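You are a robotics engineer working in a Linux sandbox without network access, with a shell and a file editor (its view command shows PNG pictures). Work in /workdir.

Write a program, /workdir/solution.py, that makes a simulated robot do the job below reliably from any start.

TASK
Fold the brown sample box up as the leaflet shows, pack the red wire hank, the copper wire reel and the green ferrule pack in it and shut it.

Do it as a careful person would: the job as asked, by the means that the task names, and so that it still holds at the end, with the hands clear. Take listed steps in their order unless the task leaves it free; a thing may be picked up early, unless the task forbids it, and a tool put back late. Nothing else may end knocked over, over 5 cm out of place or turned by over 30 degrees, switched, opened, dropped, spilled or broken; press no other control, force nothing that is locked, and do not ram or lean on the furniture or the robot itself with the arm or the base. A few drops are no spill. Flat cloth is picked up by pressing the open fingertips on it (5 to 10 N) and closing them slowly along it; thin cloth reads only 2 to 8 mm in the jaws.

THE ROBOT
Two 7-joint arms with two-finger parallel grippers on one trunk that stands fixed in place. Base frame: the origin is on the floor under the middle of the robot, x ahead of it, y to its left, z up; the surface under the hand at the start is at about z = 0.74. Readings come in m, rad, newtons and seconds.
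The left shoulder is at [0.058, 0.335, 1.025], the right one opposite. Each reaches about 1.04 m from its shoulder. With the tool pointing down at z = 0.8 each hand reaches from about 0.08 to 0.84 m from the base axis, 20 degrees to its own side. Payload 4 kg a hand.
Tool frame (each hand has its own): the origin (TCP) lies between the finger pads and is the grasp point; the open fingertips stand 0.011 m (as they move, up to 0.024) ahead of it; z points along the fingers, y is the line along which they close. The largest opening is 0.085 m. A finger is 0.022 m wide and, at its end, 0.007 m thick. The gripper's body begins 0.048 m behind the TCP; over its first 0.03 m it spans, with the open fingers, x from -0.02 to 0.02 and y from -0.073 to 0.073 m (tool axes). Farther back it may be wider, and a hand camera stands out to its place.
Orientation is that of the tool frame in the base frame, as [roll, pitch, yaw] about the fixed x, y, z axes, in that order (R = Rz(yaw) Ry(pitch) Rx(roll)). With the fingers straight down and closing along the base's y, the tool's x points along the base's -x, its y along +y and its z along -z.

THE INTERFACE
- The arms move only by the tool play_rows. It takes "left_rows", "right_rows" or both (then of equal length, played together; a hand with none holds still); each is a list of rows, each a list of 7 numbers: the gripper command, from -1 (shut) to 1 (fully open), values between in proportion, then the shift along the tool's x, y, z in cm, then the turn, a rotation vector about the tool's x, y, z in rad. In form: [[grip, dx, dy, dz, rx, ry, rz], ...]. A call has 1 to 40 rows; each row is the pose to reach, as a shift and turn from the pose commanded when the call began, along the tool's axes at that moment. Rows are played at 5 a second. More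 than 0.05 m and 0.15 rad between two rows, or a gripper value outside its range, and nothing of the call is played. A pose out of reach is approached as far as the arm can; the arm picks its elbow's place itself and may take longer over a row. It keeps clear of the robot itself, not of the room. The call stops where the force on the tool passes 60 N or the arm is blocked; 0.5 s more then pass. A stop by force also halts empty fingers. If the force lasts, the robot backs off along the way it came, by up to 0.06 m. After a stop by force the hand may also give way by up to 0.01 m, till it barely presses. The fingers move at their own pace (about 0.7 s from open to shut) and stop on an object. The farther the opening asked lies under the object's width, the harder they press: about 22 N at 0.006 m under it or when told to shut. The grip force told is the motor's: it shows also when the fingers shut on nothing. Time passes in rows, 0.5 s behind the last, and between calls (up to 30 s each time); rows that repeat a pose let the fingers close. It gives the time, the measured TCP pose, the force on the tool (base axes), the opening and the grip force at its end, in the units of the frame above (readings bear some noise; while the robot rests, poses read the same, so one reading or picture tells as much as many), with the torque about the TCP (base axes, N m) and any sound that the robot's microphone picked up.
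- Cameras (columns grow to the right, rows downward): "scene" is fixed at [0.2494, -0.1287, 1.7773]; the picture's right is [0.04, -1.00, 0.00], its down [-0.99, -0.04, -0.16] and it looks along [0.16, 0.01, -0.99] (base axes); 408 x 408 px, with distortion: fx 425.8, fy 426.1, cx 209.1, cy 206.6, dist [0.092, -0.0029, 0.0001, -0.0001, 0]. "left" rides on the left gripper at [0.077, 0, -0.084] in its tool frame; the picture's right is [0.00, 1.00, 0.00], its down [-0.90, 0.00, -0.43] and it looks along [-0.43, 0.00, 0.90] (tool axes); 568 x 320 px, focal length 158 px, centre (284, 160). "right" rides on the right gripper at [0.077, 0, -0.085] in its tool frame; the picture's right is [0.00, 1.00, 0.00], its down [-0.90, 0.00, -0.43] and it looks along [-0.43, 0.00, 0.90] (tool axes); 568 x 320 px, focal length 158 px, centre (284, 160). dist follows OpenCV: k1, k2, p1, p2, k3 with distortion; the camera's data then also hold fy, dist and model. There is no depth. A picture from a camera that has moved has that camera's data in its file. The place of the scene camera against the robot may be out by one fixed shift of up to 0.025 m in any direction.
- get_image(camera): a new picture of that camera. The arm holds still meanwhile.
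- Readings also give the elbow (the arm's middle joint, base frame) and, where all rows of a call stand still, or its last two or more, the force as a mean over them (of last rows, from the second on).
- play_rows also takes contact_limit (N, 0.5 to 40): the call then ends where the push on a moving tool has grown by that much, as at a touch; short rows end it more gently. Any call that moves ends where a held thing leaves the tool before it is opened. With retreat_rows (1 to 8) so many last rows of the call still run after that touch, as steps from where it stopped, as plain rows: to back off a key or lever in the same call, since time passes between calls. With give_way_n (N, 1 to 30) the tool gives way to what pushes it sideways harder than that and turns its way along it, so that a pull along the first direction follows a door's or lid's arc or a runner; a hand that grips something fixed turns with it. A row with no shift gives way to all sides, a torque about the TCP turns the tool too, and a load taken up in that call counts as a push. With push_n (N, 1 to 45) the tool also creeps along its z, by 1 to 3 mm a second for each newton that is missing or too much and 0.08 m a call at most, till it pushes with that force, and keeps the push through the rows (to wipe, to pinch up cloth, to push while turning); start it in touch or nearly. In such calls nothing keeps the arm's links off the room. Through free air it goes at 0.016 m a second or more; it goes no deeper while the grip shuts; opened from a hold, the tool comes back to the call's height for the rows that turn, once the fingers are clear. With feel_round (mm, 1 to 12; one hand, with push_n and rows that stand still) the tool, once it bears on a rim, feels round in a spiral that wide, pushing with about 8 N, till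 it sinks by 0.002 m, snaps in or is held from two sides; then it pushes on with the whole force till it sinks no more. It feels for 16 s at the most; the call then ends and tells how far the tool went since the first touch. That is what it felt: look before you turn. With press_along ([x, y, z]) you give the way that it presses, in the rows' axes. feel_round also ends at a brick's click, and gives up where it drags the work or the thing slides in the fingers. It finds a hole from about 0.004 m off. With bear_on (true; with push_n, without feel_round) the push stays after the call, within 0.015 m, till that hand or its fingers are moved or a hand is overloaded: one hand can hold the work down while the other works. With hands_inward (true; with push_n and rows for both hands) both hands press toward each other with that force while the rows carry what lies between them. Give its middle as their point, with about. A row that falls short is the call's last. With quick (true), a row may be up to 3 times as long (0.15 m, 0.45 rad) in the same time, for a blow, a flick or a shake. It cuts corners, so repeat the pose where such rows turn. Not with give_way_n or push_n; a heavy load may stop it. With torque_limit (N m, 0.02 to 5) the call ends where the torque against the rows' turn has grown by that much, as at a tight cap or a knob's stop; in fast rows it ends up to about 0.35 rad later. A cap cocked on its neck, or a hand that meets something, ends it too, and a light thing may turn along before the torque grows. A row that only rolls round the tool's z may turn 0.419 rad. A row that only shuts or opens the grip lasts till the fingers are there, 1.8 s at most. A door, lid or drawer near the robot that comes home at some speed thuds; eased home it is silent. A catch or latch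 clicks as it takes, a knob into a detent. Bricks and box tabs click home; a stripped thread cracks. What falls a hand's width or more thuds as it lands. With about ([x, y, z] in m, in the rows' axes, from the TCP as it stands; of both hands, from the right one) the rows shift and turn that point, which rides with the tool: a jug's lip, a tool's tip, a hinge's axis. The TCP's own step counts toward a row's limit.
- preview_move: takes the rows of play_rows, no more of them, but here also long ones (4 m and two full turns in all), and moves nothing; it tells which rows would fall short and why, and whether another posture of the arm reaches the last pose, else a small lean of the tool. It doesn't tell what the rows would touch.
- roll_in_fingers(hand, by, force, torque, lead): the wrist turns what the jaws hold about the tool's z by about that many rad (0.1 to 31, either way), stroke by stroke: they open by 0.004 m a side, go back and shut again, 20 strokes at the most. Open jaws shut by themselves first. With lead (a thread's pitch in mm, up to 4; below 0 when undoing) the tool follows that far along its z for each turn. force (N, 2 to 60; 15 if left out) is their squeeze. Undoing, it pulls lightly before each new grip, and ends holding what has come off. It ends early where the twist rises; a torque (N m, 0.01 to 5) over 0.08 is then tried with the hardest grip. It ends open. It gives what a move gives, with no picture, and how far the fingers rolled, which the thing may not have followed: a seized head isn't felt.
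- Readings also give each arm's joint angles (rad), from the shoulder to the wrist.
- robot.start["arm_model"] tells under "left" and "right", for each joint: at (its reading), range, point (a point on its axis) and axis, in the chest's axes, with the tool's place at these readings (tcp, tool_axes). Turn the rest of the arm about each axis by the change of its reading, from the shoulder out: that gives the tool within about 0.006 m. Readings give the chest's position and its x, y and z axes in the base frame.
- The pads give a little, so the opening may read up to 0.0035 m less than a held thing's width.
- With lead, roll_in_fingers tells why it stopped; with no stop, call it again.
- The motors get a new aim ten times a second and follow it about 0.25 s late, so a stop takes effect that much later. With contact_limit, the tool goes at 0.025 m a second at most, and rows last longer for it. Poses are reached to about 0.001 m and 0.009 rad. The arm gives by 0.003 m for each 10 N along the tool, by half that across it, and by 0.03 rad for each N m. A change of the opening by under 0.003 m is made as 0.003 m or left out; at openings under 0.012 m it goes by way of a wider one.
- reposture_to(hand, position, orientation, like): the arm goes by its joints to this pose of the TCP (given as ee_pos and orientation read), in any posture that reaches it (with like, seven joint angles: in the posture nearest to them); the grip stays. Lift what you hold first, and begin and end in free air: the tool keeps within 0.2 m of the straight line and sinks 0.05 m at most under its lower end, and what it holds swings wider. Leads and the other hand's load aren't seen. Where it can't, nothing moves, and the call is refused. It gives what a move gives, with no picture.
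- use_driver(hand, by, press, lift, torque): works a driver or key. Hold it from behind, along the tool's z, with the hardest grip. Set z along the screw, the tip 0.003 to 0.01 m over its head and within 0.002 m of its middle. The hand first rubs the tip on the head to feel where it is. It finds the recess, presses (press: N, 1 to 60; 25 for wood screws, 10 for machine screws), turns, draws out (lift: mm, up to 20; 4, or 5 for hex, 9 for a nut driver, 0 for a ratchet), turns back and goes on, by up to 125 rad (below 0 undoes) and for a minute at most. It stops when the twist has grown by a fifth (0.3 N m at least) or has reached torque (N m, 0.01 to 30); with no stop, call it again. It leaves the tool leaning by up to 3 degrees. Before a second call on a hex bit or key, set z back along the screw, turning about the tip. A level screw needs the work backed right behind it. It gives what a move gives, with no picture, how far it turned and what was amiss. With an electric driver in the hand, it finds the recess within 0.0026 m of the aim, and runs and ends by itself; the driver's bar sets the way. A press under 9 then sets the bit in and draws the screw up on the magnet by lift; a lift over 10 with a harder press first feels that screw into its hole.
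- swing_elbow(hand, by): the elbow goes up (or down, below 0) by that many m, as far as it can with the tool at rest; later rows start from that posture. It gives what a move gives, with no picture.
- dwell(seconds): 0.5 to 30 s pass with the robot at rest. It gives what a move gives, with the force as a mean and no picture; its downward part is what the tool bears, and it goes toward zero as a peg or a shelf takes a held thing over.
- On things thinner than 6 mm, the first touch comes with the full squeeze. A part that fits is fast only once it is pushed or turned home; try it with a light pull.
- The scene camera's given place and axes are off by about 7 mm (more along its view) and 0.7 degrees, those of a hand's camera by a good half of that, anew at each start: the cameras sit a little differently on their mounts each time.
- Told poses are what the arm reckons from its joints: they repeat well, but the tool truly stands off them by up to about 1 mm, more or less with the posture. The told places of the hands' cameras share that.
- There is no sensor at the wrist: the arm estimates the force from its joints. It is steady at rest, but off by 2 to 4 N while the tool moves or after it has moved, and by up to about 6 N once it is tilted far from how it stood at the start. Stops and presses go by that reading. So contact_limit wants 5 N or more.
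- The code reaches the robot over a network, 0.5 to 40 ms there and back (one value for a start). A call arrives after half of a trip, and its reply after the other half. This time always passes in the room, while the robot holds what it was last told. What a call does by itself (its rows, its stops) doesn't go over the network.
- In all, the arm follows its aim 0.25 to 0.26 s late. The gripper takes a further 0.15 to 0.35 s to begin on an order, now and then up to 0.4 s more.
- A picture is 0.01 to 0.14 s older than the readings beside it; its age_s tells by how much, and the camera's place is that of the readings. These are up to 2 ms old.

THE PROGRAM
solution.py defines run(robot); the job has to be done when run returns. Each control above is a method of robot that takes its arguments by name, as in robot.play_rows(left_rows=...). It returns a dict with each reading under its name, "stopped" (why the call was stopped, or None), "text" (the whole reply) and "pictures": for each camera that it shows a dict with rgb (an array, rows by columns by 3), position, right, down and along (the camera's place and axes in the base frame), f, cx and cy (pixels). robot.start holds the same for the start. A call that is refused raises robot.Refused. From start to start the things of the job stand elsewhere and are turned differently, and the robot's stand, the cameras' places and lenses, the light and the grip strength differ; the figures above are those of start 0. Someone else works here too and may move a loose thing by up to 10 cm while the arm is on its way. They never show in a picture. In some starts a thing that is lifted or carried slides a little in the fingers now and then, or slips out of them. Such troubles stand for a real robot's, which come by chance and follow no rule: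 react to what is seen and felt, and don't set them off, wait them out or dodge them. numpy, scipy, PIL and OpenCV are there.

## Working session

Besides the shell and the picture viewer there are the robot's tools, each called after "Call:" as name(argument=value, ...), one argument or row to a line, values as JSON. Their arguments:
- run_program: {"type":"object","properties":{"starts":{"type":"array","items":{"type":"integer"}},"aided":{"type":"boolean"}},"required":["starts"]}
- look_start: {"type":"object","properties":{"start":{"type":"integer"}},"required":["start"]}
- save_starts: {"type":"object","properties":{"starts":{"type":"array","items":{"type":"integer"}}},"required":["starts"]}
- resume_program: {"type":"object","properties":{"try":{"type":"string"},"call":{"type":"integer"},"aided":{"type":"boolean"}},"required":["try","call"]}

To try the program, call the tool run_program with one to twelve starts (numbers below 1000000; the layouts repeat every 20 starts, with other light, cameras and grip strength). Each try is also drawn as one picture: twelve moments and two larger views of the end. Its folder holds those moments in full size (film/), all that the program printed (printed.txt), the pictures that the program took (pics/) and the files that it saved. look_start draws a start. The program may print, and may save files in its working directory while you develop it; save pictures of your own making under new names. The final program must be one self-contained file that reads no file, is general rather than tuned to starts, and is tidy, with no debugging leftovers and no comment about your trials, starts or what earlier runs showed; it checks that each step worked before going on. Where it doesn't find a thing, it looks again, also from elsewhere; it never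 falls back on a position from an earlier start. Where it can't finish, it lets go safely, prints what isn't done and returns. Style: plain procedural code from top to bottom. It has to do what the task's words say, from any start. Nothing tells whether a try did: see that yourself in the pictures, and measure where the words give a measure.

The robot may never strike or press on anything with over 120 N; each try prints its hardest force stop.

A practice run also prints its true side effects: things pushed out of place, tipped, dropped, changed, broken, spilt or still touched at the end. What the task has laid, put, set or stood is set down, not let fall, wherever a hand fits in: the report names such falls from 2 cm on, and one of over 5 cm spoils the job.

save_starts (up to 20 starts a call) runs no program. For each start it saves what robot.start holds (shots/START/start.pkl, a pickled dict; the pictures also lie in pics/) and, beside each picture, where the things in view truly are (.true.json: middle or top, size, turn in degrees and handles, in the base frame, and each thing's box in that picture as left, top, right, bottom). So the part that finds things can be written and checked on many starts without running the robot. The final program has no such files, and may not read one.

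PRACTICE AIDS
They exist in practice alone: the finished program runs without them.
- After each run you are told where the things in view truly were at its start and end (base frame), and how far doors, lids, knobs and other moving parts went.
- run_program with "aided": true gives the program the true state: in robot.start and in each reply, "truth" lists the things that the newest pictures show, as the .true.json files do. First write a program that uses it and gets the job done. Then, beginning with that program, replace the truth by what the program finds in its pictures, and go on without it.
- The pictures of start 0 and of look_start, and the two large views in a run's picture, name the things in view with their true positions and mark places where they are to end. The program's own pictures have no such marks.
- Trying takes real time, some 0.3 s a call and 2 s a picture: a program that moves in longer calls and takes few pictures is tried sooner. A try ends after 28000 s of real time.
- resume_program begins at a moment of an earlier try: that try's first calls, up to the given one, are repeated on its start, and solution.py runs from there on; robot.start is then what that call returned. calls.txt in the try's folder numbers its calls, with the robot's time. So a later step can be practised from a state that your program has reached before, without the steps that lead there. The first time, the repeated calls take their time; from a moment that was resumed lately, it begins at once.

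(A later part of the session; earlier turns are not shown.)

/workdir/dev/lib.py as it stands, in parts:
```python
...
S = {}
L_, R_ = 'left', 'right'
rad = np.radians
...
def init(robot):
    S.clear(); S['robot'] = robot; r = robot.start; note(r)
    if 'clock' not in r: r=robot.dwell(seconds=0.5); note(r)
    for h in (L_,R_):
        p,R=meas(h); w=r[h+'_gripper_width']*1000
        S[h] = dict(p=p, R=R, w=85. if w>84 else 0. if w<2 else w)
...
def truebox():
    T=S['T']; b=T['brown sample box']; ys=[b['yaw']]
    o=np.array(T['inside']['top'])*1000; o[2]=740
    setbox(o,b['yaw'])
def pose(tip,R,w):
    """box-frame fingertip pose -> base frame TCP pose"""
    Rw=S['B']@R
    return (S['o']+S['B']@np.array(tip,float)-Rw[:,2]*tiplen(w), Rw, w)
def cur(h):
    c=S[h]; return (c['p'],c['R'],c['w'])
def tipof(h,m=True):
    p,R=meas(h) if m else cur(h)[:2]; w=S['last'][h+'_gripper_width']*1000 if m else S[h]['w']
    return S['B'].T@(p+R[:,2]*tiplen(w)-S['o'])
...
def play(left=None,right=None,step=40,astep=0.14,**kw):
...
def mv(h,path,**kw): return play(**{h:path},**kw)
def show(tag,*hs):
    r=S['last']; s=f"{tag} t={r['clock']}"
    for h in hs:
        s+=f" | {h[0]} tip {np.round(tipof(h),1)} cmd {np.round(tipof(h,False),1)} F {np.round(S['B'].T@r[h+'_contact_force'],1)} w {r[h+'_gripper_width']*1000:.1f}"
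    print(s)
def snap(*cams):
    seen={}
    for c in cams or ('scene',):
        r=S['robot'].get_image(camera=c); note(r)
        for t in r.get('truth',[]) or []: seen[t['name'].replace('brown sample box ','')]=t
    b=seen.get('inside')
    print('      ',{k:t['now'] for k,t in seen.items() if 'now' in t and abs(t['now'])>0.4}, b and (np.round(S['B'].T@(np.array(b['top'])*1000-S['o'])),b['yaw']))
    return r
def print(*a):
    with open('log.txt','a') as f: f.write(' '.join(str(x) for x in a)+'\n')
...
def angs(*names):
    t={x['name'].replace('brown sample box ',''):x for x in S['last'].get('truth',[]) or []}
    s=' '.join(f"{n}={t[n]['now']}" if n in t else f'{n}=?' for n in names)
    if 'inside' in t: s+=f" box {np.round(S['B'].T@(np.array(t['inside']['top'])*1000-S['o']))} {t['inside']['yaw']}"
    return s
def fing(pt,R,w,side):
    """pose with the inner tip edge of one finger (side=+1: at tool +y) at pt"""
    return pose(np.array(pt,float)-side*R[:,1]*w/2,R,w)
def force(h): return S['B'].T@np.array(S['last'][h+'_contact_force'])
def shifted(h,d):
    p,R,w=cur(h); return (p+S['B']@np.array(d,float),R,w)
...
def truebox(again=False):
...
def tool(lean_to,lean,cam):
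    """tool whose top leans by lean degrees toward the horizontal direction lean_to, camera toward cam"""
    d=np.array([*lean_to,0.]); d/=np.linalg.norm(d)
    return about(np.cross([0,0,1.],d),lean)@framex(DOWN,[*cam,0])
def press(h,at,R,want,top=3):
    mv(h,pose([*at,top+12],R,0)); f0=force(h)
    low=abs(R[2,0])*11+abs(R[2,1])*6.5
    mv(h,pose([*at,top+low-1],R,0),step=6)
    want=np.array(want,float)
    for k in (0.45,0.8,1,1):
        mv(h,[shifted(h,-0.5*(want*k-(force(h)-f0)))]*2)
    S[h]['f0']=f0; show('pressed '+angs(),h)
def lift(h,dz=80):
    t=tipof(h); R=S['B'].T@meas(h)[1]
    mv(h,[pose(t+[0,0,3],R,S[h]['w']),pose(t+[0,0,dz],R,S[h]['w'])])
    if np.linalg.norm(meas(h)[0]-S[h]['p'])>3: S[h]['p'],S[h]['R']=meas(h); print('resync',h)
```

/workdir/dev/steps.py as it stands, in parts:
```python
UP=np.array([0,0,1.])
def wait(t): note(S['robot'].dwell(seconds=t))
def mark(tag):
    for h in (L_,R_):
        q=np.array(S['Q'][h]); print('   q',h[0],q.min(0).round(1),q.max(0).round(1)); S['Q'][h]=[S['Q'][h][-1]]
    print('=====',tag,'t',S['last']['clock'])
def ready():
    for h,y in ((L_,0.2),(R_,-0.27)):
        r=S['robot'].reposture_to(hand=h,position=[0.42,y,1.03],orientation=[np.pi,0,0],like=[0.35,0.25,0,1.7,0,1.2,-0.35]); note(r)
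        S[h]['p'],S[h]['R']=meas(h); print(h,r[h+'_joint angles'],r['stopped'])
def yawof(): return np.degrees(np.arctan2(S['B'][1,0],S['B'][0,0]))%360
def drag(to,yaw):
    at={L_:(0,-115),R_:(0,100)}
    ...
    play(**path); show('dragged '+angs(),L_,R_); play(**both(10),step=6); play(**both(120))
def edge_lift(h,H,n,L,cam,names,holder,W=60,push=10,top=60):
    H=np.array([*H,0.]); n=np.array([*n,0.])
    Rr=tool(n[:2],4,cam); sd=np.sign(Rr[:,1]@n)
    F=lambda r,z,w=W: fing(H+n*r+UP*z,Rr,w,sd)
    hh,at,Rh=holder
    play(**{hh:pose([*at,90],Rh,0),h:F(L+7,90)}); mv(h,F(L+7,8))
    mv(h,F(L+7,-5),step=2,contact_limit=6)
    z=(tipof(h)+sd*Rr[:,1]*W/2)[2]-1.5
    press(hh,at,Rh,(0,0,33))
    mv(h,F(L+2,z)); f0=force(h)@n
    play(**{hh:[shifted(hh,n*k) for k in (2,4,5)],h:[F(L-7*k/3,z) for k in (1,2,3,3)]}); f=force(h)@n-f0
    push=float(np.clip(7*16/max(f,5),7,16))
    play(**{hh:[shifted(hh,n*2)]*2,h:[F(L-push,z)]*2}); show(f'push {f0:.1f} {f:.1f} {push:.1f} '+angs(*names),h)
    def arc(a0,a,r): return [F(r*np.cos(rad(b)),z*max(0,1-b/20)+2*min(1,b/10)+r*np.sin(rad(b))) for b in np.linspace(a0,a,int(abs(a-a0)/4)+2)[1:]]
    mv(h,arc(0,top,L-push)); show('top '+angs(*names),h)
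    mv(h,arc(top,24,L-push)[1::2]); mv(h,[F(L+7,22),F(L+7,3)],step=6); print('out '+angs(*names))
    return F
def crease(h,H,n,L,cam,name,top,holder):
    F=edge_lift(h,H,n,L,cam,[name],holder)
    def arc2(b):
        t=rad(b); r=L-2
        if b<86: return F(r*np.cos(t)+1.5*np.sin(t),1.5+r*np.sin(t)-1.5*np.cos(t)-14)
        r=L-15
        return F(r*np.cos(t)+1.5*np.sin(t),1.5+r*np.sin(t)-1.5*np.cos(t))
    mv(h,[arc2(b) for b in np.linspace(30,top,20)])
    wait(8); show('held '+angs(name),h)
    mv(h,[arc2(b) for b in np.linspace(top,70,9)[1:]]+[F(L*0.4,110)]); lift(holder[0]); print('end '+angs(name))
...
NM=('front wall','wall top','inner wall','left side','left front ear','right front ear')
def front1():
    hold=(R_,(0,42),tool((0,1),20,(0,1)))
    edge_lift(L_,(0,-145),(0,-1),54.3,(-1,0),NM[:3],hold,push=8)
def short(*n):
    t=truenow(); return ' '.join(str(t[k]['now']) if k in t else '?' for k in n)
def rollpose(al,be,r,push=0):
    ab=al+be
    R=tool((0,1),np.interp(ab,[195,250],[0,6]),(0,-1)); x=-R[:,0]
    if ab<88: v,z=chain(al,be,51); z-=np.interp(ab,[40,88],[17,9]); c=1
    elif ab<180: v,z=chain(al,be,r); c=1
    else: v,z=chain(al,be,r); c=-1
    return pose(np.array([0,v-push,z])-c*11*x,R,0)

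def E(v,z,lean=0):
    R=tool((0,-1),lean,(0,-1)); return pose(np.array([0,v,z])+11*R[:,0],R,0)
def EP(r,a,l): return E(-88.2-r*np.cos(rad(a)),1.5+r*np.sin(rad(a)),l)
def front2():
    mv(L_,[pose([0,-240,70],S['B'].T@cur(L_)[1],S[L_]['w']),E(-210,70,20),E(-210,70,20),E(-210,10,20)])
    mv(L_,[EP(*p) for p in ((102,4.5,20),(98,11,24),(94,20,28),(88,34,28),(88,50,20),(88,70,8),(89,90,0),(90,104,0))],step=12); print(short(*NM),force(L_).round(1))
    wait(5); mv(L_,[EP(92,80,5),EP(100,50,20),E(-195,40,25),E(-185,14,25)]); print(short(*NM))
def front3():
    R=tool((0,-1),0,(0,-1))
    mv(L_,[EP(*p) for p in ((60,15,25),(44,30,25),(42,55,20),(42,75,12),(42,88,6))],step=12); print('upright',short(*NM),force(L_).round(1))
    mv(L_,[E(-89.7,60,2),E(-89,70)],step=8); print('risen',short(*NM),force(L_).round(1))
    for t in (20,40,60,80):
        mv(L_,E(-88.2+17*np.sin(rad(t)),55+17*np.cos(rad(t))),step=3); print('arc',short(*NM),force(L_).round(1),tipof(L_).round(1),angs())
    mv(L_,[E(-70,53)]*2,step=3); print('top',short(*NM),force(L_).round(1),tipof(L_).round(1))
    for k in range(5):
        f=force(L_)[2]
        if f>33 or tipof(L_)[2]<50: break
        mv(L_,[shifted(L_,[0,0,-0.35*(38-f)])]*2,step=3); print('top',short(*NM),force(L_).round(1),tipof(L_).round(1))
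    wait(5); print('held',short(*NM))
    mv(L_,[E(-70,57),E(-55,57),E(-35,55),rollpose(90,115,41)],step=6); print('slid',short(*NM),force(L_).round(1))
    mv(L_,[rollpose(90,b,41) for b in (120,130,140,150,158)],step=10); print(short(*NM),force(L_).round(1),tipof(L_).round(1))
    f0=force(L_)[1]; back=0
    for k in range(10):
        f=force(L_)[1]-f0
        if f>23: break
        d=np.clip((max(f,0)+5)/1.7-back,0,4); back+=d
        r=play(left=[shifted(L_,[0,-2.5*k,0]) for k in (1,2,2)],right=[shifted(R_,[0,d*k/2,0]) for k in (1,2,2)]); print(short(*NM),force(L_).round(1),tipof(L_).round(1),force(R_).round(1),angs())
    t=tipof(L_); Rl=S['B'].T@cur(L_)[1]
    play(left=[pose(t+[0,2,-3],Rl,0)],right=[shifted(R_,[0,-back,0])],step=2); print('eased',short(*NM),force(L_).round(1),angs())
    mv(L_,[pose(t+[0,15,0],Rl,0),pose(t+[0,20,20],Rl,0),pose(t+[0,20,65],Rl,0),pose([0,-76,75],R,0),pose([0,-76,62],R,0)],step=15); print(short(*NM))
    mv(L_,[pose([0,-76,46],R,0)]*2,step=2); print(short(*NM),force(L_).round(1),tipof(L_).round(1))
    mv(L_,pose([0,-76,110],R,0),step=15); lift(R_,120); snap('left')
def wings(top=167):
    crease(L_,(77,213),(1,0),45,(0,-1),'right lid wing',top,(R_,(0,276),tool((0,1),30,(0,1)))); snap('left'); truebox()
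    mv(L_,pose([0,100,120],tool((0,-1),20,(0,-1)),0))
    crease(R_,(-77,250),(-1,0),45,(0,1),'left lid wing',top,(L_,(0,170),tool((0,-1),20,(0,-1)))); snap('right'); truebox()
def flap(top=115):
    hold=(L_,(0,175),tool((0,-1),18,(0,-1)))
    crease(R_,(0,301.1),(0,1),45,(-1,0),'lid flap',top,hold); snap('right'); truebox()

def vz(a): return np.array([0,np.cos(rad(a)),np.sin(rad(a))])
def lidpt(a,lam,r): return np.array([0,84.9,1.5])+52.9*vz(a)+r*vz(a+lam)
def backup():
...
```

```bash
cd /workdir; python3 - <<'E'
s=open('dev/steps.py').read()
a=s.index('def edge_lift'); b=s.index('def crease')
new='''def edge_lift(h,H,n,L,cam,names,holder,W=60,wants=(15,18,12,16),top=60):
    H=np.array([*H,0.]); n=np.array([*n,0.])
    Rr=tool(n[:2],4,cam); sd=np.sign(Rr[:,1]@n)
    F=lambda r,z,w=W: fing(H+n*r+UP*z,Rr,w,sd)
    hh,at,Rh=holder
    play(**{hh:pose([*at,90],Rh,0),h:F(L+7,90)}); mv(h,F(L+7,8))
    mv(h,F(L+7,-5),step=2,contact_limit=6)
    z=(tipof(h)+sd*Rr[:,1]*W/2)[2]-1.5
    for want in wants:
        press(hh,at,Rh,(0,0,33))
        mv(h,F(L+2,z)); f0=force(h)@n
        play(**{hh:[shifted(hh,n*k) for k in (2,4,5)],h:[F(L-7*k/3,z) for k in (1,2,3,3)]}); f=force(h)@n
        push=float(np.clip(7*want/max(f,6),7,want))
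        play(**{hh:[shifted(hh,n*2)]*2,h:[F(L-push,z)]*2}); show(f'push {f0:.1f} {f:.1f} {push:.1f} '+angs(*names),h)
        def at_(b,r): return F(r*np.cos(rad(b)),z*max(0,1-b/20)+2*min(1,b/10)+r*np.sin(rad(b)))
        r=mv(h,[at_(b,L-push) for b in (1.5,3,5,7.5,10,13,*np.linspace(16,top,12))]); show('top '+angs(*names),h)
        ok=not r['stopped'] and np.linalg.norm(tipof(h)-tipof(h,False))>3
        if ok: mv(h,[at_(b,L-push) for b in np.linspace(top,24,6)[1:]])
        mv(h,[F(L+7,22),F(L+7,3)],step=6); print('out '+angs(*names))
        if ok: break
        lift(hh,20)
    return F
'''
s=s[:a]+new+s[b:]
s=s.replace("NM[:3],hold,push=8)","NM[:3],hold,wants=(12,16,12,18))")
open('dev/steps.py','w').write(s)
E
cat > dev/e12.py <<'E'
def run(robot):
    init(robot); truebox()
    front1(); mark('f1'); front2(); mark('f2'); front3(); truebox(); mark('front')
E
cat dev/lib.py dev/steps.py dev/e12.py > solution.py
```

```text
(no output)
```

Call:
resume_program(
  try="runs/023_start2",
  call=82,
  aided=true,
)

```text
start 2: the program ran to its end; ended at 272 s after 44 calls; force stops 0; side effects: none; picture: runs/036_start2/film.png
truly, at the start (base frame, m): brown sample box middle [0.397, -0.123, 0.741], turned 167.0 degrees; red wire hank middle [0.341, 0.248, 0.749], turned -125.0 degrees; brown sample box inside top [0.396, -0.125, 0.743], turned 167.0 degrees; copper wire reel middle [0.562, 0.245, 0.75], turned -82.0 degrees; green ferrule pack middle [0.432, 0.335, 0.75], turned 104.0 degrees; brown sample box left side middle [0.502, -0.147, 0.741], turned to -0.0 degrees (shut 90.0, open 0.0); brown sample box front wall middle [0.422, -0.013, 0.741], turned to -0.0 degrees (shut 90.0, open 0.0); brown sample box left front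 ear middle [0.527, -0.038, 0.741], turned to -0.0 degrees (shut 90.0, open 0.0); brown sample box wall top middle [0.428, 0.016, 0.741], turned to -0.0 degrees (shut 90.0, open 0.0); brown sample box inner wall middle [0.435, 0.045, 0.741], turned to -0.0 degrees (shut 90.0, open 0.0); brown sample box right side middle [0.291, -0.099, 0.741], turned to -0.0 degrees (shut 90.0, open 0.0); brown sample box back wall middle [0.371, -0.234, 0.741], turned to -0.0 degrees (shut 90.0, open 0.0); brown sample box right front ear middle [0.316, 0.011, 0.741], turned to -0.0 degrees (shut 90.0, open 0.0); brown sample box left back ear middle [0.477, -0.257, 0.741], turned to 0.0 degrees (shut 90.0, open 0.0); brown sample box right back ear middle [0.266, -0.209, 0.741], turned to 0.0 degrees (shut 90.0, open 0.0); leaflet middle [0.767, -0.045, 0.873], turned -90.0 degrees
truly, at the end (base frame, m): brown sample box middle [0.426, -0.054, 0.741], turned 177.0 degrees; red wire hank middle [0.341, 0.248, 0.749], turned -125.0 degrees; brown sample box inside top [0.426, -0.056, 0.743], turned 177.0 degrees; copper wire reel middle [0.562, 0.245, 0.75], turned -82.0 degrees; green ferrule pack middle [0.432, 0.335, 0.75], turned 104.0 degrees; brown sample box inner wall middle [0.431, 0.047, 0.804], turned to 37.5 degrees (shut 90.0, open 0.0); brown sample box wall top middle [0.432, 0.068, 0.784], turned to 55.0 degrees (shut 90.0, open 0.0); brown sample box front wall middle [0.431, 0.051, 0.761], turned to 47.6 degrees (shut 90.0, open 0.0); brown sample box right front ear middle [0.378, 0.032, 0.767], turned to 89.2 degrees (shut 90.0, open 0.0); brown sample box left front ear middle [0.482, 0.027, 0.768], turned to 89.1 degrees (shut 90.0, open 0.0); brown sample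 box left back ear middle [0.474, -0.139, 0.768], turned to 90.6 degrees (shut 90.0, open 0.0); brown sample box right back ear middle [0.371, -0.133, 0.767], turned to 93.9 degrees (shut 90.0, open 0.0); brown sample box right side middle [0.345, -0.05, 0.768], turned to 91.1 degrees (shut 90.0, open 0.0); brown sample box left side middle [0.507, -0.058, 0.768], turned to 90.9 degrees (shut 90.0, open 0.0); brown sample box back wall middle [0.421, -0.167, 0.742], turned to 0.4 degrees (shut 90.0, open 0.0); brown sample box lid middle [0.416, -0.275, 0.742], turned to -0.5 degrees (shut 90.0, open 0.0)
truly, parts that move: brown sample box left side turns from 90 (shut) to 0 (open) degrees: -0 at the start, -0 to 91 on the way, 90.9 at the end; brown sample box front wall turns from 90 (shut) to 0 (open) degrees: -0 at the start, -0.1 to 90.9 on the way, 47.6 at the end; brown sample box left front ear turns from 90 (shut) to 0 (open) degrees: -0 at the start, -0 to 101.4 on the way, 89.1 at the end; brown sample box wall top turns from 90 (shut) to 0 (open) degrees: -0 at the start, -0 to 97.4 on the way, 55 at the end; brown sample box inner wall turns from 90 (shut) to 0 (open) degrees: -0 at the start, -0 to 68 on the way, 37.5 at the end; brown sample box right side turns from 90 (shut) to 0 (open) degrees: -0 at the start, -0 to 91.1 on the way, 91.1 at the end; brown sample box back wall turns from 90 (shut) to 0 (open) degrees: -0 at the start, -0.1 to 0.5 on the way, 0.4 at the end; brown sample box right front ear turns from 90 (shut) to 0 (open) degrees: -0 at the start, -0 to 101.9 on the way, 89.2 at the end
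```

```bash
cd /workdir; ./lg
```

```text
/workdir/runs/036_start2
box [425.6 -62.2] 177.62 6
pressed box [-0. -0. 3.] 178.0 t=204.0 | r tip [-0.7 42.4 5.6] cmd [ 4.2 44.4 -8.5] F [ 2.3 -0.7 31.2] w 0.0
push 2.5 7.5 11.1 fw=-0.0 wt=0.8 iw=-0.0 box [-0. -0. 3.] 178.0 t=207.2 | l tip [ -0.5 -167.2 1.6] cmd [ -0. -158.2 0.5] F [ -0.9 -12.7 2.1] w 62.4
top fw=-0.1 wt=10.7 iw=50.0 box [-0. -0. 3.] 178.0 t=211.4 | l tip [ -0.5 -142. 45.6] cmd [ -0. -136.7 41.5] F [-0.9 -9.8 7.5] w 62.4
out fw=0.9 wt=1.5 iw=22.2 box [-0. -0. 3.] 178.0
 q l [ 0.4 0.5 -0.2 1.6 -0.2 0.5 -1.9] [ 0.8 0.7 0.3 1.9 0. 1. -0.5]
 q r [ 0.2 0.5 -0.2 1.7 -0.8 0.3 -1.6] [ 0.4 0.7 0.1 2.1 -0.5 0.8 -1.2]
===== f1 t 215.1
89.1 7.2 33.9 89.1 93.0 92.8 [-0.8 -1.9 -1. ]
49.2 1.6 22.4 89.1 93.0 92.8
 q l [-0.1 0.6 -0.3 1.7 -0.7 0.4 -2. ] [ 0.9 0.7 0.3 2.1 0. 0.9 -0.5]
 q r [ 0.2 0.7 -0.1 2.1 -0.8 0.3 -1.2] [ 0.2 0.7 -0.1 2.1 -0.8 0.3 -1.2]
===== f2 t 231.0
upR90.5 1.6 22.2 89.1 93.0 92.8 [ 0. -3.6 -0.3]
risen 87.8 1.4 22.0 89.1 93.0 92.8 [-1.4 -1.1 -1.6]
arc 90.6 3.8 23.6 89.1 93.0 92.8 [-2. -3.3 -1.8] [ 0.3 -95.8 71.1] box [-0. -2. 3.] 178.0
arc 90.6 10.2 33.6 89.1 93.0 92.8 [-0.3 -6.1 1. ] [ 0.2 -92. 69.3] box [-0. -2. 3.] 178.0
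arc 90.9 18.7 42.7 88.9 100.1 100.0 [ 0.5 -7.8 5. ] [ 0.2 -88.3 66.4] box [-0. -2. 3.] 178.0
arc 90.9 37.3 43.8 88.9 100.9 100.8 [ 0.1 -5.2 5.8] [ 0.2 -84.5 62.2] box [-0. -2. 3.] 178.0
top 90.9 53.2 36.8 88.9 100.9 100.8 [ 0.5 -5.7 9.6] [ 0.2 -82.7 58.9]
top 90.9 80.2 19.5 89.0 101.1 100.8 [ 4.8 -5.7 21.5] [ -0. -80.9 55.9]
top 90.9 84.2 13.2 89.4 101.4 101.9 [ 6.5 -7.1 31.6] [ -0.1 -80.8 55.4]
top 90.9 85.7 12.5 89.8 101.3 101.9 [ 8.3 -7. 35.8] [ -0.2 -80.6 55.4]
held 90.9 89.1 12.5 90.8 101.0 101.7
slid 88.8 78.4 32.0 90.9 93.0 92.8 [-2.3 -0.5 0.3]
88.7 97.1 55.0 91.0 89.6 89.6 [-1.7 3.3 -1.3] [ 0.9 -52.6 17.6]
88.8 97.4 60.6 91.0 89.6 89.6 [-1.5 3.8 -2.4] [ 1.2 -57.1 17.1] [ 2.2 1.6 31.3] box [-0. -2. 3.] 177.0
88.9 97.2 62.5 91.0 89.6 89.6 [-1.2 8.1 -1.6] [ 1.6 -59. 18.3] [ 2.2 1.2 30.8] box [-0. -2. 3.] 177.0
88.9 96.8 63.1 91.0 89.6 89.6 [-1.5 14.3 -2.8] [ 1.7 -59.7 18.3] [ 1.1 -4.9 29.6] box [-0. -2. 3.] 177.0
88.9 96.2 63.8 91.0 89.6 89.6 [-1.1 19.2 -1.2] [ 1.7 -60.9 20. ] [ -0.3 -11.3 28.2] box [-0. -3. 3.] 177.0
88.9 95.4 65.0 91.0 89.6 89.6 [-1.2 23.7 -2. ] [ 1.8 -61.5 20.3] [ -0.1 -14.4 27.3] box [-0. -3. 3.] 177.0
88.9 93.2 68.0 90.9 89.6 89.6 [-0.6 27. 0.6] [ 1.4 -64.5 22.4] [ 0.5 -16.7 28.8] box [-0. -5. 3.] 177.0
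eased 88.8 93.5 66.1 90.9 89.6 89.6 [-1.7 1. 0.5] box [-0. -5. 3.] 177.0
47.6 55.0 37.5 90.9 89.1 89.2
47.6 55.0 37.5 90.9 89.1 89.2 [-0.4 -0.4 -0.9] [ 0.8 -76.9 46.8]
 {'iw': 37.5, 'wt': 55.0, 'fw': 47.6, 'Rfe': 89.2, 'Lfe': 89.1, 'Lbe': 90.6, 'Rbe': 93.9, 'Rside': 91.1, 'Lside': 90.9, 'lid': -0.5} (array([-0., -6., 3.]), 177.0)
box [425.9 -55.6] 177.27 6
 q l [-0.1 0.6 -0.3 1.6 -0.7 0.4 -2.1] [ 1. 0.8 0.4 2.1 -0.3 0.9 -1. ]
 q r [ 0.1 0.4 -0.2 2. -0.8 0.3 -1.5] [ 0.4 0.7 0.1 2.1 -0.6 0.7 -1.1]
===== front t 272.4
97 215.1 s play_rows
101 231.0 s play_rows
125 272.4 s play_rows
```

```bash
cd /workdir; python3 - <<'E'
s=open('dev/steps.py').read()
s=s.replace("""    print('=====',tag,'t',S['last']['clock'])
""","""    print('=====',tag,'t',S['last']['clock'])
    with open('states.txt','a') as f: f.write(tag+'|'+repr(dict(o=S['o'].tolist(),B=S['B'].tolist(),**{h:[S[h]['p'].tolist(),S[h]['R'].tolist(),float(S[h]['w'])] for h in (L_,R_)}))+'\\n')
def restore():
    d=RESUME; S['o']=np.array(d['o']); S['B']=np.array(d['B'])
    for h in (L_,R_): S[h].update(p=np.array(d[h][0]),R=np.array(d[h][1]),w=d[h][2])
""")
a=s.index('def front3'); b=s.index('def wings')
new='''def iron(want=14):
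    mv(L_,[EP(*p) for p in ((60,15,25),(44,30,25),(42,55,20),(42,75,12),(42,88,6))],step=12); print('upright',short(*NM),force(L_).round(1))
    mv(L_,[E(-89.7,60,2),E(-89,70)],step=8); f0=force(L_)[2]
    mv(L_,[E(-88.2+17*np.sin(rad(t)),55+17*np.cos(rad(t))) for t in (20,40,60,80)]+[E(-70,55)]*2,step=3); print('top',short(*NM),force(L_).round(1),tipof(L_).round(1))
    for k in range(3):
        f=force(L_)[2]-f0
        if f>want-2: break
        mv(L_,[shifted(L_,[0,0,-0.5*(want-f)])]*2,step=3); print('top',short(*NM),force(L_).round(1),tipof(L_).round(1))
    mv(L_,[E(-68,57),E(-55,57),E(-35,55),rollpose(90,115,41)],step=6); print('slid',short(*NM),force(L_).round(1))
    mv(L_,[rollpose(90,b,41) for b in (120,130,140,150,158)],step=10); print(short(*NM),force(L_).round(1),tipof(L_).round(1))
def I(v,z,lean=6):
    R=tool((0,1),lean,(0,-1)); return pose(np.array([0,v,z])-11*R[:,0],R,0)
def tuck():
    R=tool((0,-1),0,(0,-1))
    mv(L_,[I(-64,10),I(-65,8)],step=4); print(short(*NM),force(L_).round(1),tipof(L_).round(1))
    f0=force(L_)[1]; back=0
    for k in range(10):
        f=force(L_)[1]-f0
        if f>23: break
        d=np.clip((max(f,0)+5)/1.7-back,0,4); back+=d
        r=play(left=[shifted(L_,[0,-2.5*k,0.9*k]) for k in (1,2,2)],right=[shifted(R_,[0,d*k/2,0]) for k in (1,2,2)]); print(short(*NM),force(L_).round(1),tipof(L_).round(1),force(R_).round(1),angs())
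    t=tipof(L_); Rl=S['B'].T@cur(L_)[1]
    play(left=[pose(t+[0,2,-3],Rl,0)],right=[shifted(R_,[0,-back,0])],step=2); print('eased',short(*NM),force(L_).round(1),angs())
    mv(L_,[pose(t+[0,15,0],Rl,0),pose(t+[0,20,20],Rl,0),pose(t+[0,20,65],Rl,0),pose([0,-76,75],R,0),pose([0,-76,62],R,0)],step=15); print(short(*NM))
    mv(L_,[pose([0,-76,46],R,0)]*2,step=2); print(short(*NM),force(L_).round(1),tipof(L_).round(1))
    mv(L_,pose([0,-76,110],R,0),step=15); lift(R_,120); snap('left')
'''
s=s[:a]+new+s[b:]
open('dev/steps.py','w').write(s)
E
cat > mk <<'E'
#!/bin/bash
# mk e12 [run tag]
cd /workdir; cat dev/lib.py dev/steps.py dev/$1.py > solution.py
if [ -n "$2" ]; then echo "RESUME=$(grep "^$3|" runs/$2*/states.txt | tail -1 | cut -d'|' -f2)" >> solution.py; fi
E
chmod +x mk
cat > dev/e12.py <<'E'
def run(robot):
    init(robot); truebox()
    front1(); mark('f1'); front2(); mark('f2'); iron(); mark('ironed'); tuck(); truebox(); mark('front')
E
./mk e12
```

```text
(no output)
```

Call:
resume_program(
  try="runs/023_start2",
  call=82,
  aided=true,
)

```text
start 2: the program ran to its end; ended at 266 s after 41 calls; force stops 0; side effects: none; picture: runs/037_start2/film.png
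truly, at the start (base frame, m): brown sample box middle [0.397, -0.123, 0.741], turned 167.0 degrees; red wire hank middle [0.341, 0.248, 0.749], turned -125.0 degrees; brown sample box inside top [0.396, -0.125, 0.743], turned 167.0 degrees; copper wire reel middle [0.562, 0.245, 0.75], turned -82.0 degrees; green ferrule pack middle [0.432, 0.335, 0.75], turned 104.0 degrees; brown sample box left side middle [0.502, -0.147, 0.741], turned to -0.0 degrees (shut 90.0, open 0.0); brown sample box front wall middle [0.422, -0.013, 0.741], turned to -0.0 degrees (shut 90.0, open 0.0); brown sample box left front ear middle [0.527, -0.038, 0.741], turned to -0.0 degrees (shut 90.0, open 0.0); brown sample box wall top middle [0.428, 0.016, 0.741], turned to -0.0 degrees (shut 90.0, open 0.0); brown sample box inner wall middle [0.435, 0.045, 0.741], turned to -0.0 degrees (shut 90.0, open 0.0); brown sample box right side middle [0.291, -0.099, 0.741], turned to -0.0 degrees (shut 90.0, open 0.0); brown sample box back wall middle [0.371, -0.234, 0.741], turned to -0.0 degrees (shut 90.0, open 0.0); brown sample box right front ear middle [0.316, 0.011, 0.741], turned to -0.0 degrees (shut 90.0, open 0.0); brown sample box left back ear middle [0.477, -0.257, 0.741], turned to 0.0 degrees (shut 90.0, open 0.0); brown sample box right back ear middle [0.266, -0.209, 0.741], turned to 0.0 degrees (shut 90.0, open 0.0); leaflet middle [0.767, -0.045, 0.873], turned -90.0 degrees
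truly, at the end (base frame, m): brown sample box middle [0.426, -0.054, 0.741], turned 178.0 degrees; red wire hank middle [0.341, 0.248, 0.749], turned -125.0 degrees; brown sample box inside top [0.426, -0.056, 0.743], turned 178.0 degrees; copper wire reel middle [0.562, 0.245, 0.75], turned -82.0 degrees; green ferrule pack middle [0.432, 0.335, 0.75], turned 104.0 degrees; brown sample box wall top middle [0.429, 0.029, 0.795], turned to 85.9 degrees (shut 90.0, open 0.0); brown sample box inner wall middle [0.429, 0.026, 0.769], turned to 93.3 degrees (shut 90.0, open 0.0); brown sample box front wall middle [0.429, 0.033, 0.768], turned to 89.5 degrees (shut 90.0, open 0.0); brown sample box left back ear middle [0.474, -0.139, 0.768], turned to 90.6 degrees (shut 90.0, open 0.0); brown sample box right back ear middle [0.37, -0.133, 0.768], turned to 94.4 degrees (shut 90.0, open 0.0); brown sample box left side middle [0.507, -0.058, 0.768], turned to 89.8 degrees (shut 90.0, open 0.0); brown sample box right side middle [0.344, -0.051, 0.768], turned to 90.6 degrees (shut 90.0, open 0.0); brown sample box back wall middle [0.421, -0.167, 0.742], turned to 0.3 degrees (shut 90.0, open 0.0); brown sample box lid middle [0.416, -0.275, 0.742], turned to -0.4 degrees (shut 90.0, open 0.0); brown sample box left lid wing middle [0.513, -0.283, 0.742], turned to 0.0 degrees (shut 90.0, open 0.0); brown sample box right lid wing middle [0.318, -0.274, 0.742], turned to 0.1 degrees (shut 90.0, open 0.0)
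truly, parts that move: brown sample box left side turns from 90 (shut) to 0 (open) degrees: -0 at the start, -0 to 89.9 on the way, 89.8 at the end; brown sample box front wall turns from 90 (shut) to 0 (open) degrees: -0 at the start, -0.1 to 90.8 on the way, 89.5 at the end; brown sample box left front ear turns from 90 (shut) to 0 (open) degrees: -0 at the start, -0 to 99.9 on the way, 89.6 at the end; brown sample box wall top turns from 90 (shut) to 0 (open) degrees: -0 at the start, -0 to 95.8 on the way, 85.9 at the end; brown sample box inner wall turns from 90 (shut) to 0 (open) degrees: -0 at the start, -0 to 109.3 on the way, 93.3 at the end; brown sample box right side turns from 90 (shut) to 0 (open) degrees: -0 at the start, -0 to 90.8 on the way, 90.6 at the end; brown sample box back wall turns from 90 (shut) to 0 (open) degrees: -0 at the start, -0.1 to 0.5 on the way, 0.3 at the end; brown sample box right front ear turns from 90 (shut) to 0 (open) degrees: -0 at the start, -0 to 99.8 on the way, 89.6 at the end
```

```bash
cd /workdir; ./lg | grep -v '^ q'
```

```text
/workdir/runs/037_start2
box [425.6 -62.2] 177.62 6
pressed box [-0. -0. 3.] 178.0 t=203.9 | r tip [-0.3 42.7 5.7] cmd [ 3.8 44.4 -9.6] F [ 2.4 -0.5 32.2] w 0.0
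push 2.2 8.1 10.3 fw=-0.0 wt=0.8 iw=-0.0 box [-0. -0. 3.] 178.0 t=207.0 | l tip [ -0.5 -167. 1.7] cmd [ -0. -159. 0.5] F [ -1. -12.9 1.9] w 62.4
top fw=-0.1 wt=13.1 iw=47.3 box [-0. -0. 3.] 178.0 t=211.2 | l tip [ -0.5 -142.3 45.7] cmd [ -0. -137.1 42.2] F [ 0.4 -9.5 6.4] w 62.0
out fw=0.9 wt=3.0 iw=20.7 box [-0. -0. 3.] 178.0
===== f1 t 214.8
89.4 8.7 31.6 89.1 93.0 92.8 [-0.1 -1.5 -0.5]
49.4 3.1 20.8 89.1 93.0 92.8
===== f2 t 230.8
upR90.5 3.0 20.7 89.1 93.0 92.8 [ 0.4 -2.8 -0.1]
top 90.8 50.2 38.7 88.9 99.8 99.8 [-0.2 -4.9 6.8] [ -0.7 -82.1 59.7]
top 90.8 58.1 32.3 88.9 99.9 99.8 [ 0.7 -5. 10.8] [ -0.6 -81.6 58.4]
top 90.8 61.5 29.2 88.9 99.9 99.8 [ 1.8 -4.3 12.9] [ -0.6 -81.3 58. ]
slid 90.6 69.2 40.3 88.9 94.6 94.5 [-0.9 -1.8 1.8]
88.2 88.1 62.7 89.1 89.5 89.9 [-1.3 2.8 -0.8] [ 0.3 -52. 18.4]
===== ironed t 245.1
88.8 95.5 62.9 89.8 89.6 89.6 [-1.3 1.2 1.6] [ 0. -53.8 7.7]
88.9 95.8 64.4 89.9 89.6 89.6 [-0.9 5.9 -2.1] [ 1. -55.9 9.1] [ 2.2 2. 32.4] box [-0. -2. 3.] 178.0
88.9 95.6 64.7 89.9 89.5 89.6 [-0.6 10.8 -2.8] [ 0.9 -57.2 11.1] [ 2.1 -2.9 31.6] box [-0. -3. 3.] 178.0
88.9 93.3 67.9 89.9 89.5 89.6 [-0.8 13.7 -1.8] [ 1. -59.5 14.3] [ 1.2 -8.7 31.7] box [-0. -3. 3.] 178.0
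88.8 87.0 77.1 89.9 89.5 89.6 [-0.5 15.7 -0.8] [ 0.7 -63.1 16.8] [ 0.6 -11.4 30.7] box [-0. -4. 3.] 177.0
88.9 79.0 89.1 89.9 89.5 89.6 [-0.9 18.5 -1.3] [ 1. -66.2 18.9] [ -0.2 -12.8 30.5] box [-0. -4. 3.] 177.0
89.3 71.6 101.9 89.9 89.6 89.6 [-1.7 19.6 -1.7] [ 0.8 -70.4 20.5] [ 0.4 -13.8 30.5] box [-0. -4. 3.] 177.0
89.9 70.8 109.3 89.9 89.6 89.6 [-1.1 20.8 -3.3] [ 1.1 -74.9 22.1] [ -1.1 -15.5 28.3] box [-0. -5. 3.] 177.0
89.9 71.0 109.1 89.9 89.6 89.6 [-1.3 27.3 -6.8] [ 1.3 -75.6 22.1] [ -0.1 -16.9 30.4] box [-0. -6. 3.] 178.0
eased 89.6 77.7 101.3 89.8 89.6 89.6 [-1.4 -0.5 -1.7] box [-0. -6. 3.] 178.0
89.6 77.7 101.3 89.8 89.6 89.6
 TEXT ['heard: click, click']
90.5 85.8 93.4 89.8 90.0 90.0 [ 1.9 -2.2 12.8] [ 0.1 -75.7 53.5]
 {'wt': 85.9, 'iw': 93.3, 'fw': 89.5, 'Lfe': 89.6, 'Rfe': 89.6, 'Lbe': 90.6, 'Rbe': 94.4, 'Lside': 89.8, 'Rside': 90.6} (array([-0., -6., 3.]), 178.0)
box [425.6 -55.9] 177.62 6
===== front t 266.0
97 214.8 s play_rows
101 230.8 s play_rows
108 245.1 s play_rows
123 266.0 s get_image
```

```bash
cd /workdir; cat >> dev/steps.py <<'E'
NL=('back wall','lid','lid flap','left lid wing','right lid wing')
def RL(l): return tool((0,1),l,(-1,0))
def onlid(a,lam,s,l,w,off=0):
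    """front finger of the right hand on the lid's outer face"""
    R=RL(l); sd=-np.sign(R[1,1]); psi=180-a-lam
    n=vz(a+lam-90)
    return fing(lidpt(a,lam,s)+n*(1.5+off+6.5*max(0,np.sin(rad(psi-l)))),R,w,sd)
def straddle(psi,B=(0,88.5,44)):
    n=vz(90-psi); d=-((np.array(B)-lidpt(90,0,0))@n-1.5)
    R=RL(psi+np.degrees(np.arcsin(d/85))); return fing(B,R,85,np.sign(R[1,1]))
def Lf(v,z,lean):
    R=tool((0,-1),lean,(0,-1)); return pose(np.array([0,v,z])+11*R[:,0],R,0)
def shut1():
    Rh=tool((0,-1),40,(0,-1))
    play(left=pose([0,-77,130],Rh,0),right=onlid(22,0,260,45,0))
    press(L_,(0,-76.6),Rh,(0,0,15),top=57)
    mv(R_,onlid(22,0,148,45,0))
    for ps in ([(a,0,148,45,0) for a in (30,40,50,60)],[(a,0,148,45,0) for a in (70,80,90)],[(90,10,140,42,30),(90,20,130,40,60),(90,30,115,40,85),(90,30,115,40,85)],[(90,40,95,40,85),(90,50,76,40,85)]):
        mv(R_,[onlid(*p) for p in ps],step=20); print(short(*NL),force(R_).round(1),force(L_).round(1),angs())
    mv(R_,[straddle(40,(0,93,44)),straddle(40)],step=6); print(short(*NL),force(R_).round(1),angs())
    t=tipof(L_); mv(L_,[pose(t+[0,0,4],Rh,0),pose(t+[0,-15,8],Rh,0),Lf(-125,85,20)],step=12); print(short(*NL),force(R_).round(1),angs())
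    mv(R_,[straddle(p) for p in (35,30,27,24)],step=6); print(short(*NL),force(R_).round(1),angs()); snap('left')
def shut2():
    for v,z in ((-105,80),(-95,71),(-85,66),(-73,64)):
        mv(L_,Lf(v,z,15),step=5); print(short(*NL),force(L_).round(1),force(R_).round(1),angs())
    for p in (20,16,13,11):
        mv(R_,straddle(p),step=3); print(p,short(*NL),force(L_).round(1),force(R_).round(1),angs())
    mv(L_,[Lf(-85,66,15),Lf(-110,80,15)],step=6); print(short(*NL),force(R_).round(1),angs()); snap('left')
    for p in (7,4,1):
        mv(R_,straddle(p),step=3); print(p,short(*NL),force(R_).round(1),angs())
def shut3():
    R=tool((0,-1),15,(0,-1))
    mv(L_,[Lf(-100,100,15),pose([0,-66,100],R,0)]); press(L_,(0,-66),R,(0,0,12),top=56); print(short(*NL))
    wait(10); print(short(*NL))
    lift(R_,130); lift(L_,100); print(short(*NL)); wait(10); print(short(*NL)); snap('left'); snap('scene')
E
cat > dev/e13.py <<'E'
def run(robot):
    init(robot); truebox()
    wings(); mark('wings')
    flap(130); mark('flap')
    backup(); truebox(); mark('back')
    shut1(); mark('shut1'); shut2(); mark('shut2'); shut3(); mark('shut3')
E
./mk e13
```

```text
(no output)
```

Call:
resume_program(
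  try="runs/037_start2",
  call=123,
  aided=true,
)

```text
start 2: the program ran to its end; ended at 485 s after 123 calls; force stops 0; side effects: sample box flap is still touched; picture: runs/038_start2/film.png
truly, at the start (base frame, m): brown sample box middle [0.397, -0.123, 0.741], turned 167.0 degrees; red wire hank middle [0.341, 0.248, 0.749], turned -125.0 degrees; brown sample box inside top [0.396, -0.125, 0.743], turned 167.0 degrees; copper wire reel middle [0.562, 0.245, 0.75], turned -82.0 degrees; green ferrule pack middle [0.432, 0.335, 0.75], turned 104.0 degrees; brown sample box left side middle [0.502, -0.147, 0.741], turned to -0.0 degrees (shut 90.0, open 0.0); brown sample box front wall middle [0.422, -0.013, 0.741], turned to -0.0 degrees (shut 90.0, open 0.0); brown sample box left front ear middle [0.527, -0.038, 0.741], turned to -0.0 degrees (shut 90.0, open 0.0); brown sample box wall top middle [0.428, 0.016, 0.741], turned to -0.0 degrees (shut 90.0, open 0.0); brown sample box inner wall middle [0.435, 0.045, 0.741], turned to -0.0 degrees (shut 90.0, open 0.0); brown sample box right side middle [0.291, -0.099, 0.741], turned to -0.0 degrees (shut 90.0, open 0.0); brown sample box back wall middle [0.371, -0.234, 0.741], turned to -0.0 degrees (shut 90.0, open 0.0); brown sample box right front ear middle [0.316, 0.011, 0.741], turned to -0.0 degrees (shut 90.0, open 0.0); brown sample box left back ear middle [0.477, -0.257, 0.741], turned to 0.0 degrees (shut 90.0, open 0.0); brown sample box right back ear middle [0.266, -0.209, 0.741], turned to 0.0 degrees (shut 90.0, open 0.0); leaflet middle [0.767, -0.045, 0.873], turned -90.0 degrees
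truly, at the end (base frame, m): brown sample box middle [0.427, -0.039, 0.741], turned 177.0 degrees; red wire hank middle [0.341, 0.248, 0.749], turned -125.0 degrees; brown sample box inside top [0.427, -0.04, 0.743], turned 177.0 degrees; copper wire reel middle [0.562, 0.245, 0.75], turned -82.0 degrees; green ferrule pack middle [0.432, 0.335, 0.75], turned 104.0 degrees; brown sample box lid flap middle [0.431, 0.022, 0.898], turned to -4.6 degrees (shut 90.0, open 0.0); brown sample box lid middle [0.426, -0.063, 0.839], turned to 63.2 degrees (shut 90.0, open 0.0); brown sample box wall top middle [0.432, 0.045, 0.795], turned to 85.8 degrees (shut 90.0, open 0.0); brown sample box left lid wing middle [0.502, -0.053, 0.824], turned to 93.5 degrees (shut 90.0, open 0.0); brown sample box right lid wing middle [0.351, -0.045, 0.824], turned to 93.7 degrees (shut 90.0, open 0.0); brown sample box front wall middle [0.432, 0.048, 0.768], turned to 89.5 degrees (shut 90.0, open 0.0); brown sample box left front ear middle [0.484, 0.042, 0.768], turned to 89.6 degrees (shut 90.0, open 0.0); brown sample box back wall middle [0.423, -0.128, 0.768], turned to 83.3 degrees (shut 90.0, open 0.0); brown sample box right side middle [0.346, -0.034, 0.768], turned to 90.5 degrees (shut 90.0, open 0.0); brown sample box left side middle [0.509, -0.043, 0.768], turned to 89.7 degrees (shut 90.0, open 0.0); leaflet middle [0.767, -0.045, 0.873], turned -90.0 degrees
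truly, parts that move: brown sample box left side turns from 90 (shut) to 0 (open) degrees: -0 at the start, -0 to 89.9 on the way, 89.7 at the end; brown sample box front wall turns from 90 (shut) to 0 (open) degrees: -0 at the start, -0.1 to 90.8 on the way, 89.5 at the end; brown sample box left front ear turns from 90 (shut) to 0 (open) degrees: -0 at the start, -0 to 99.9 on the way, 89.6 at the end; brown sample box wall top turns from 90 (shut) to 0 (open) degrees: -0 at the start, -0 to 95.8 on the way, 85.8 at the end; brown sample box inner wall turns from 90 (shut) to 0 (open) degrees: -0 at the start, -0 to 109.3 on the way, 93.4 at the end; brown sample box right side turns from 90 (shut) to 0 (open) degrees: -0 at the start, -0 to 90.8 on the way, 90.5 at the end; brown sample box back wall turns from 90 (shut) to 0 (open) degrees: -0 at the start, -0.2 to 90.5 on the way, 83.3 at the end; brown sample box right front ear turns from 90 (shut) to 0 (open) degrees: -0 at the start, -0 to 99.8 on the way, 89.6 at the end
```

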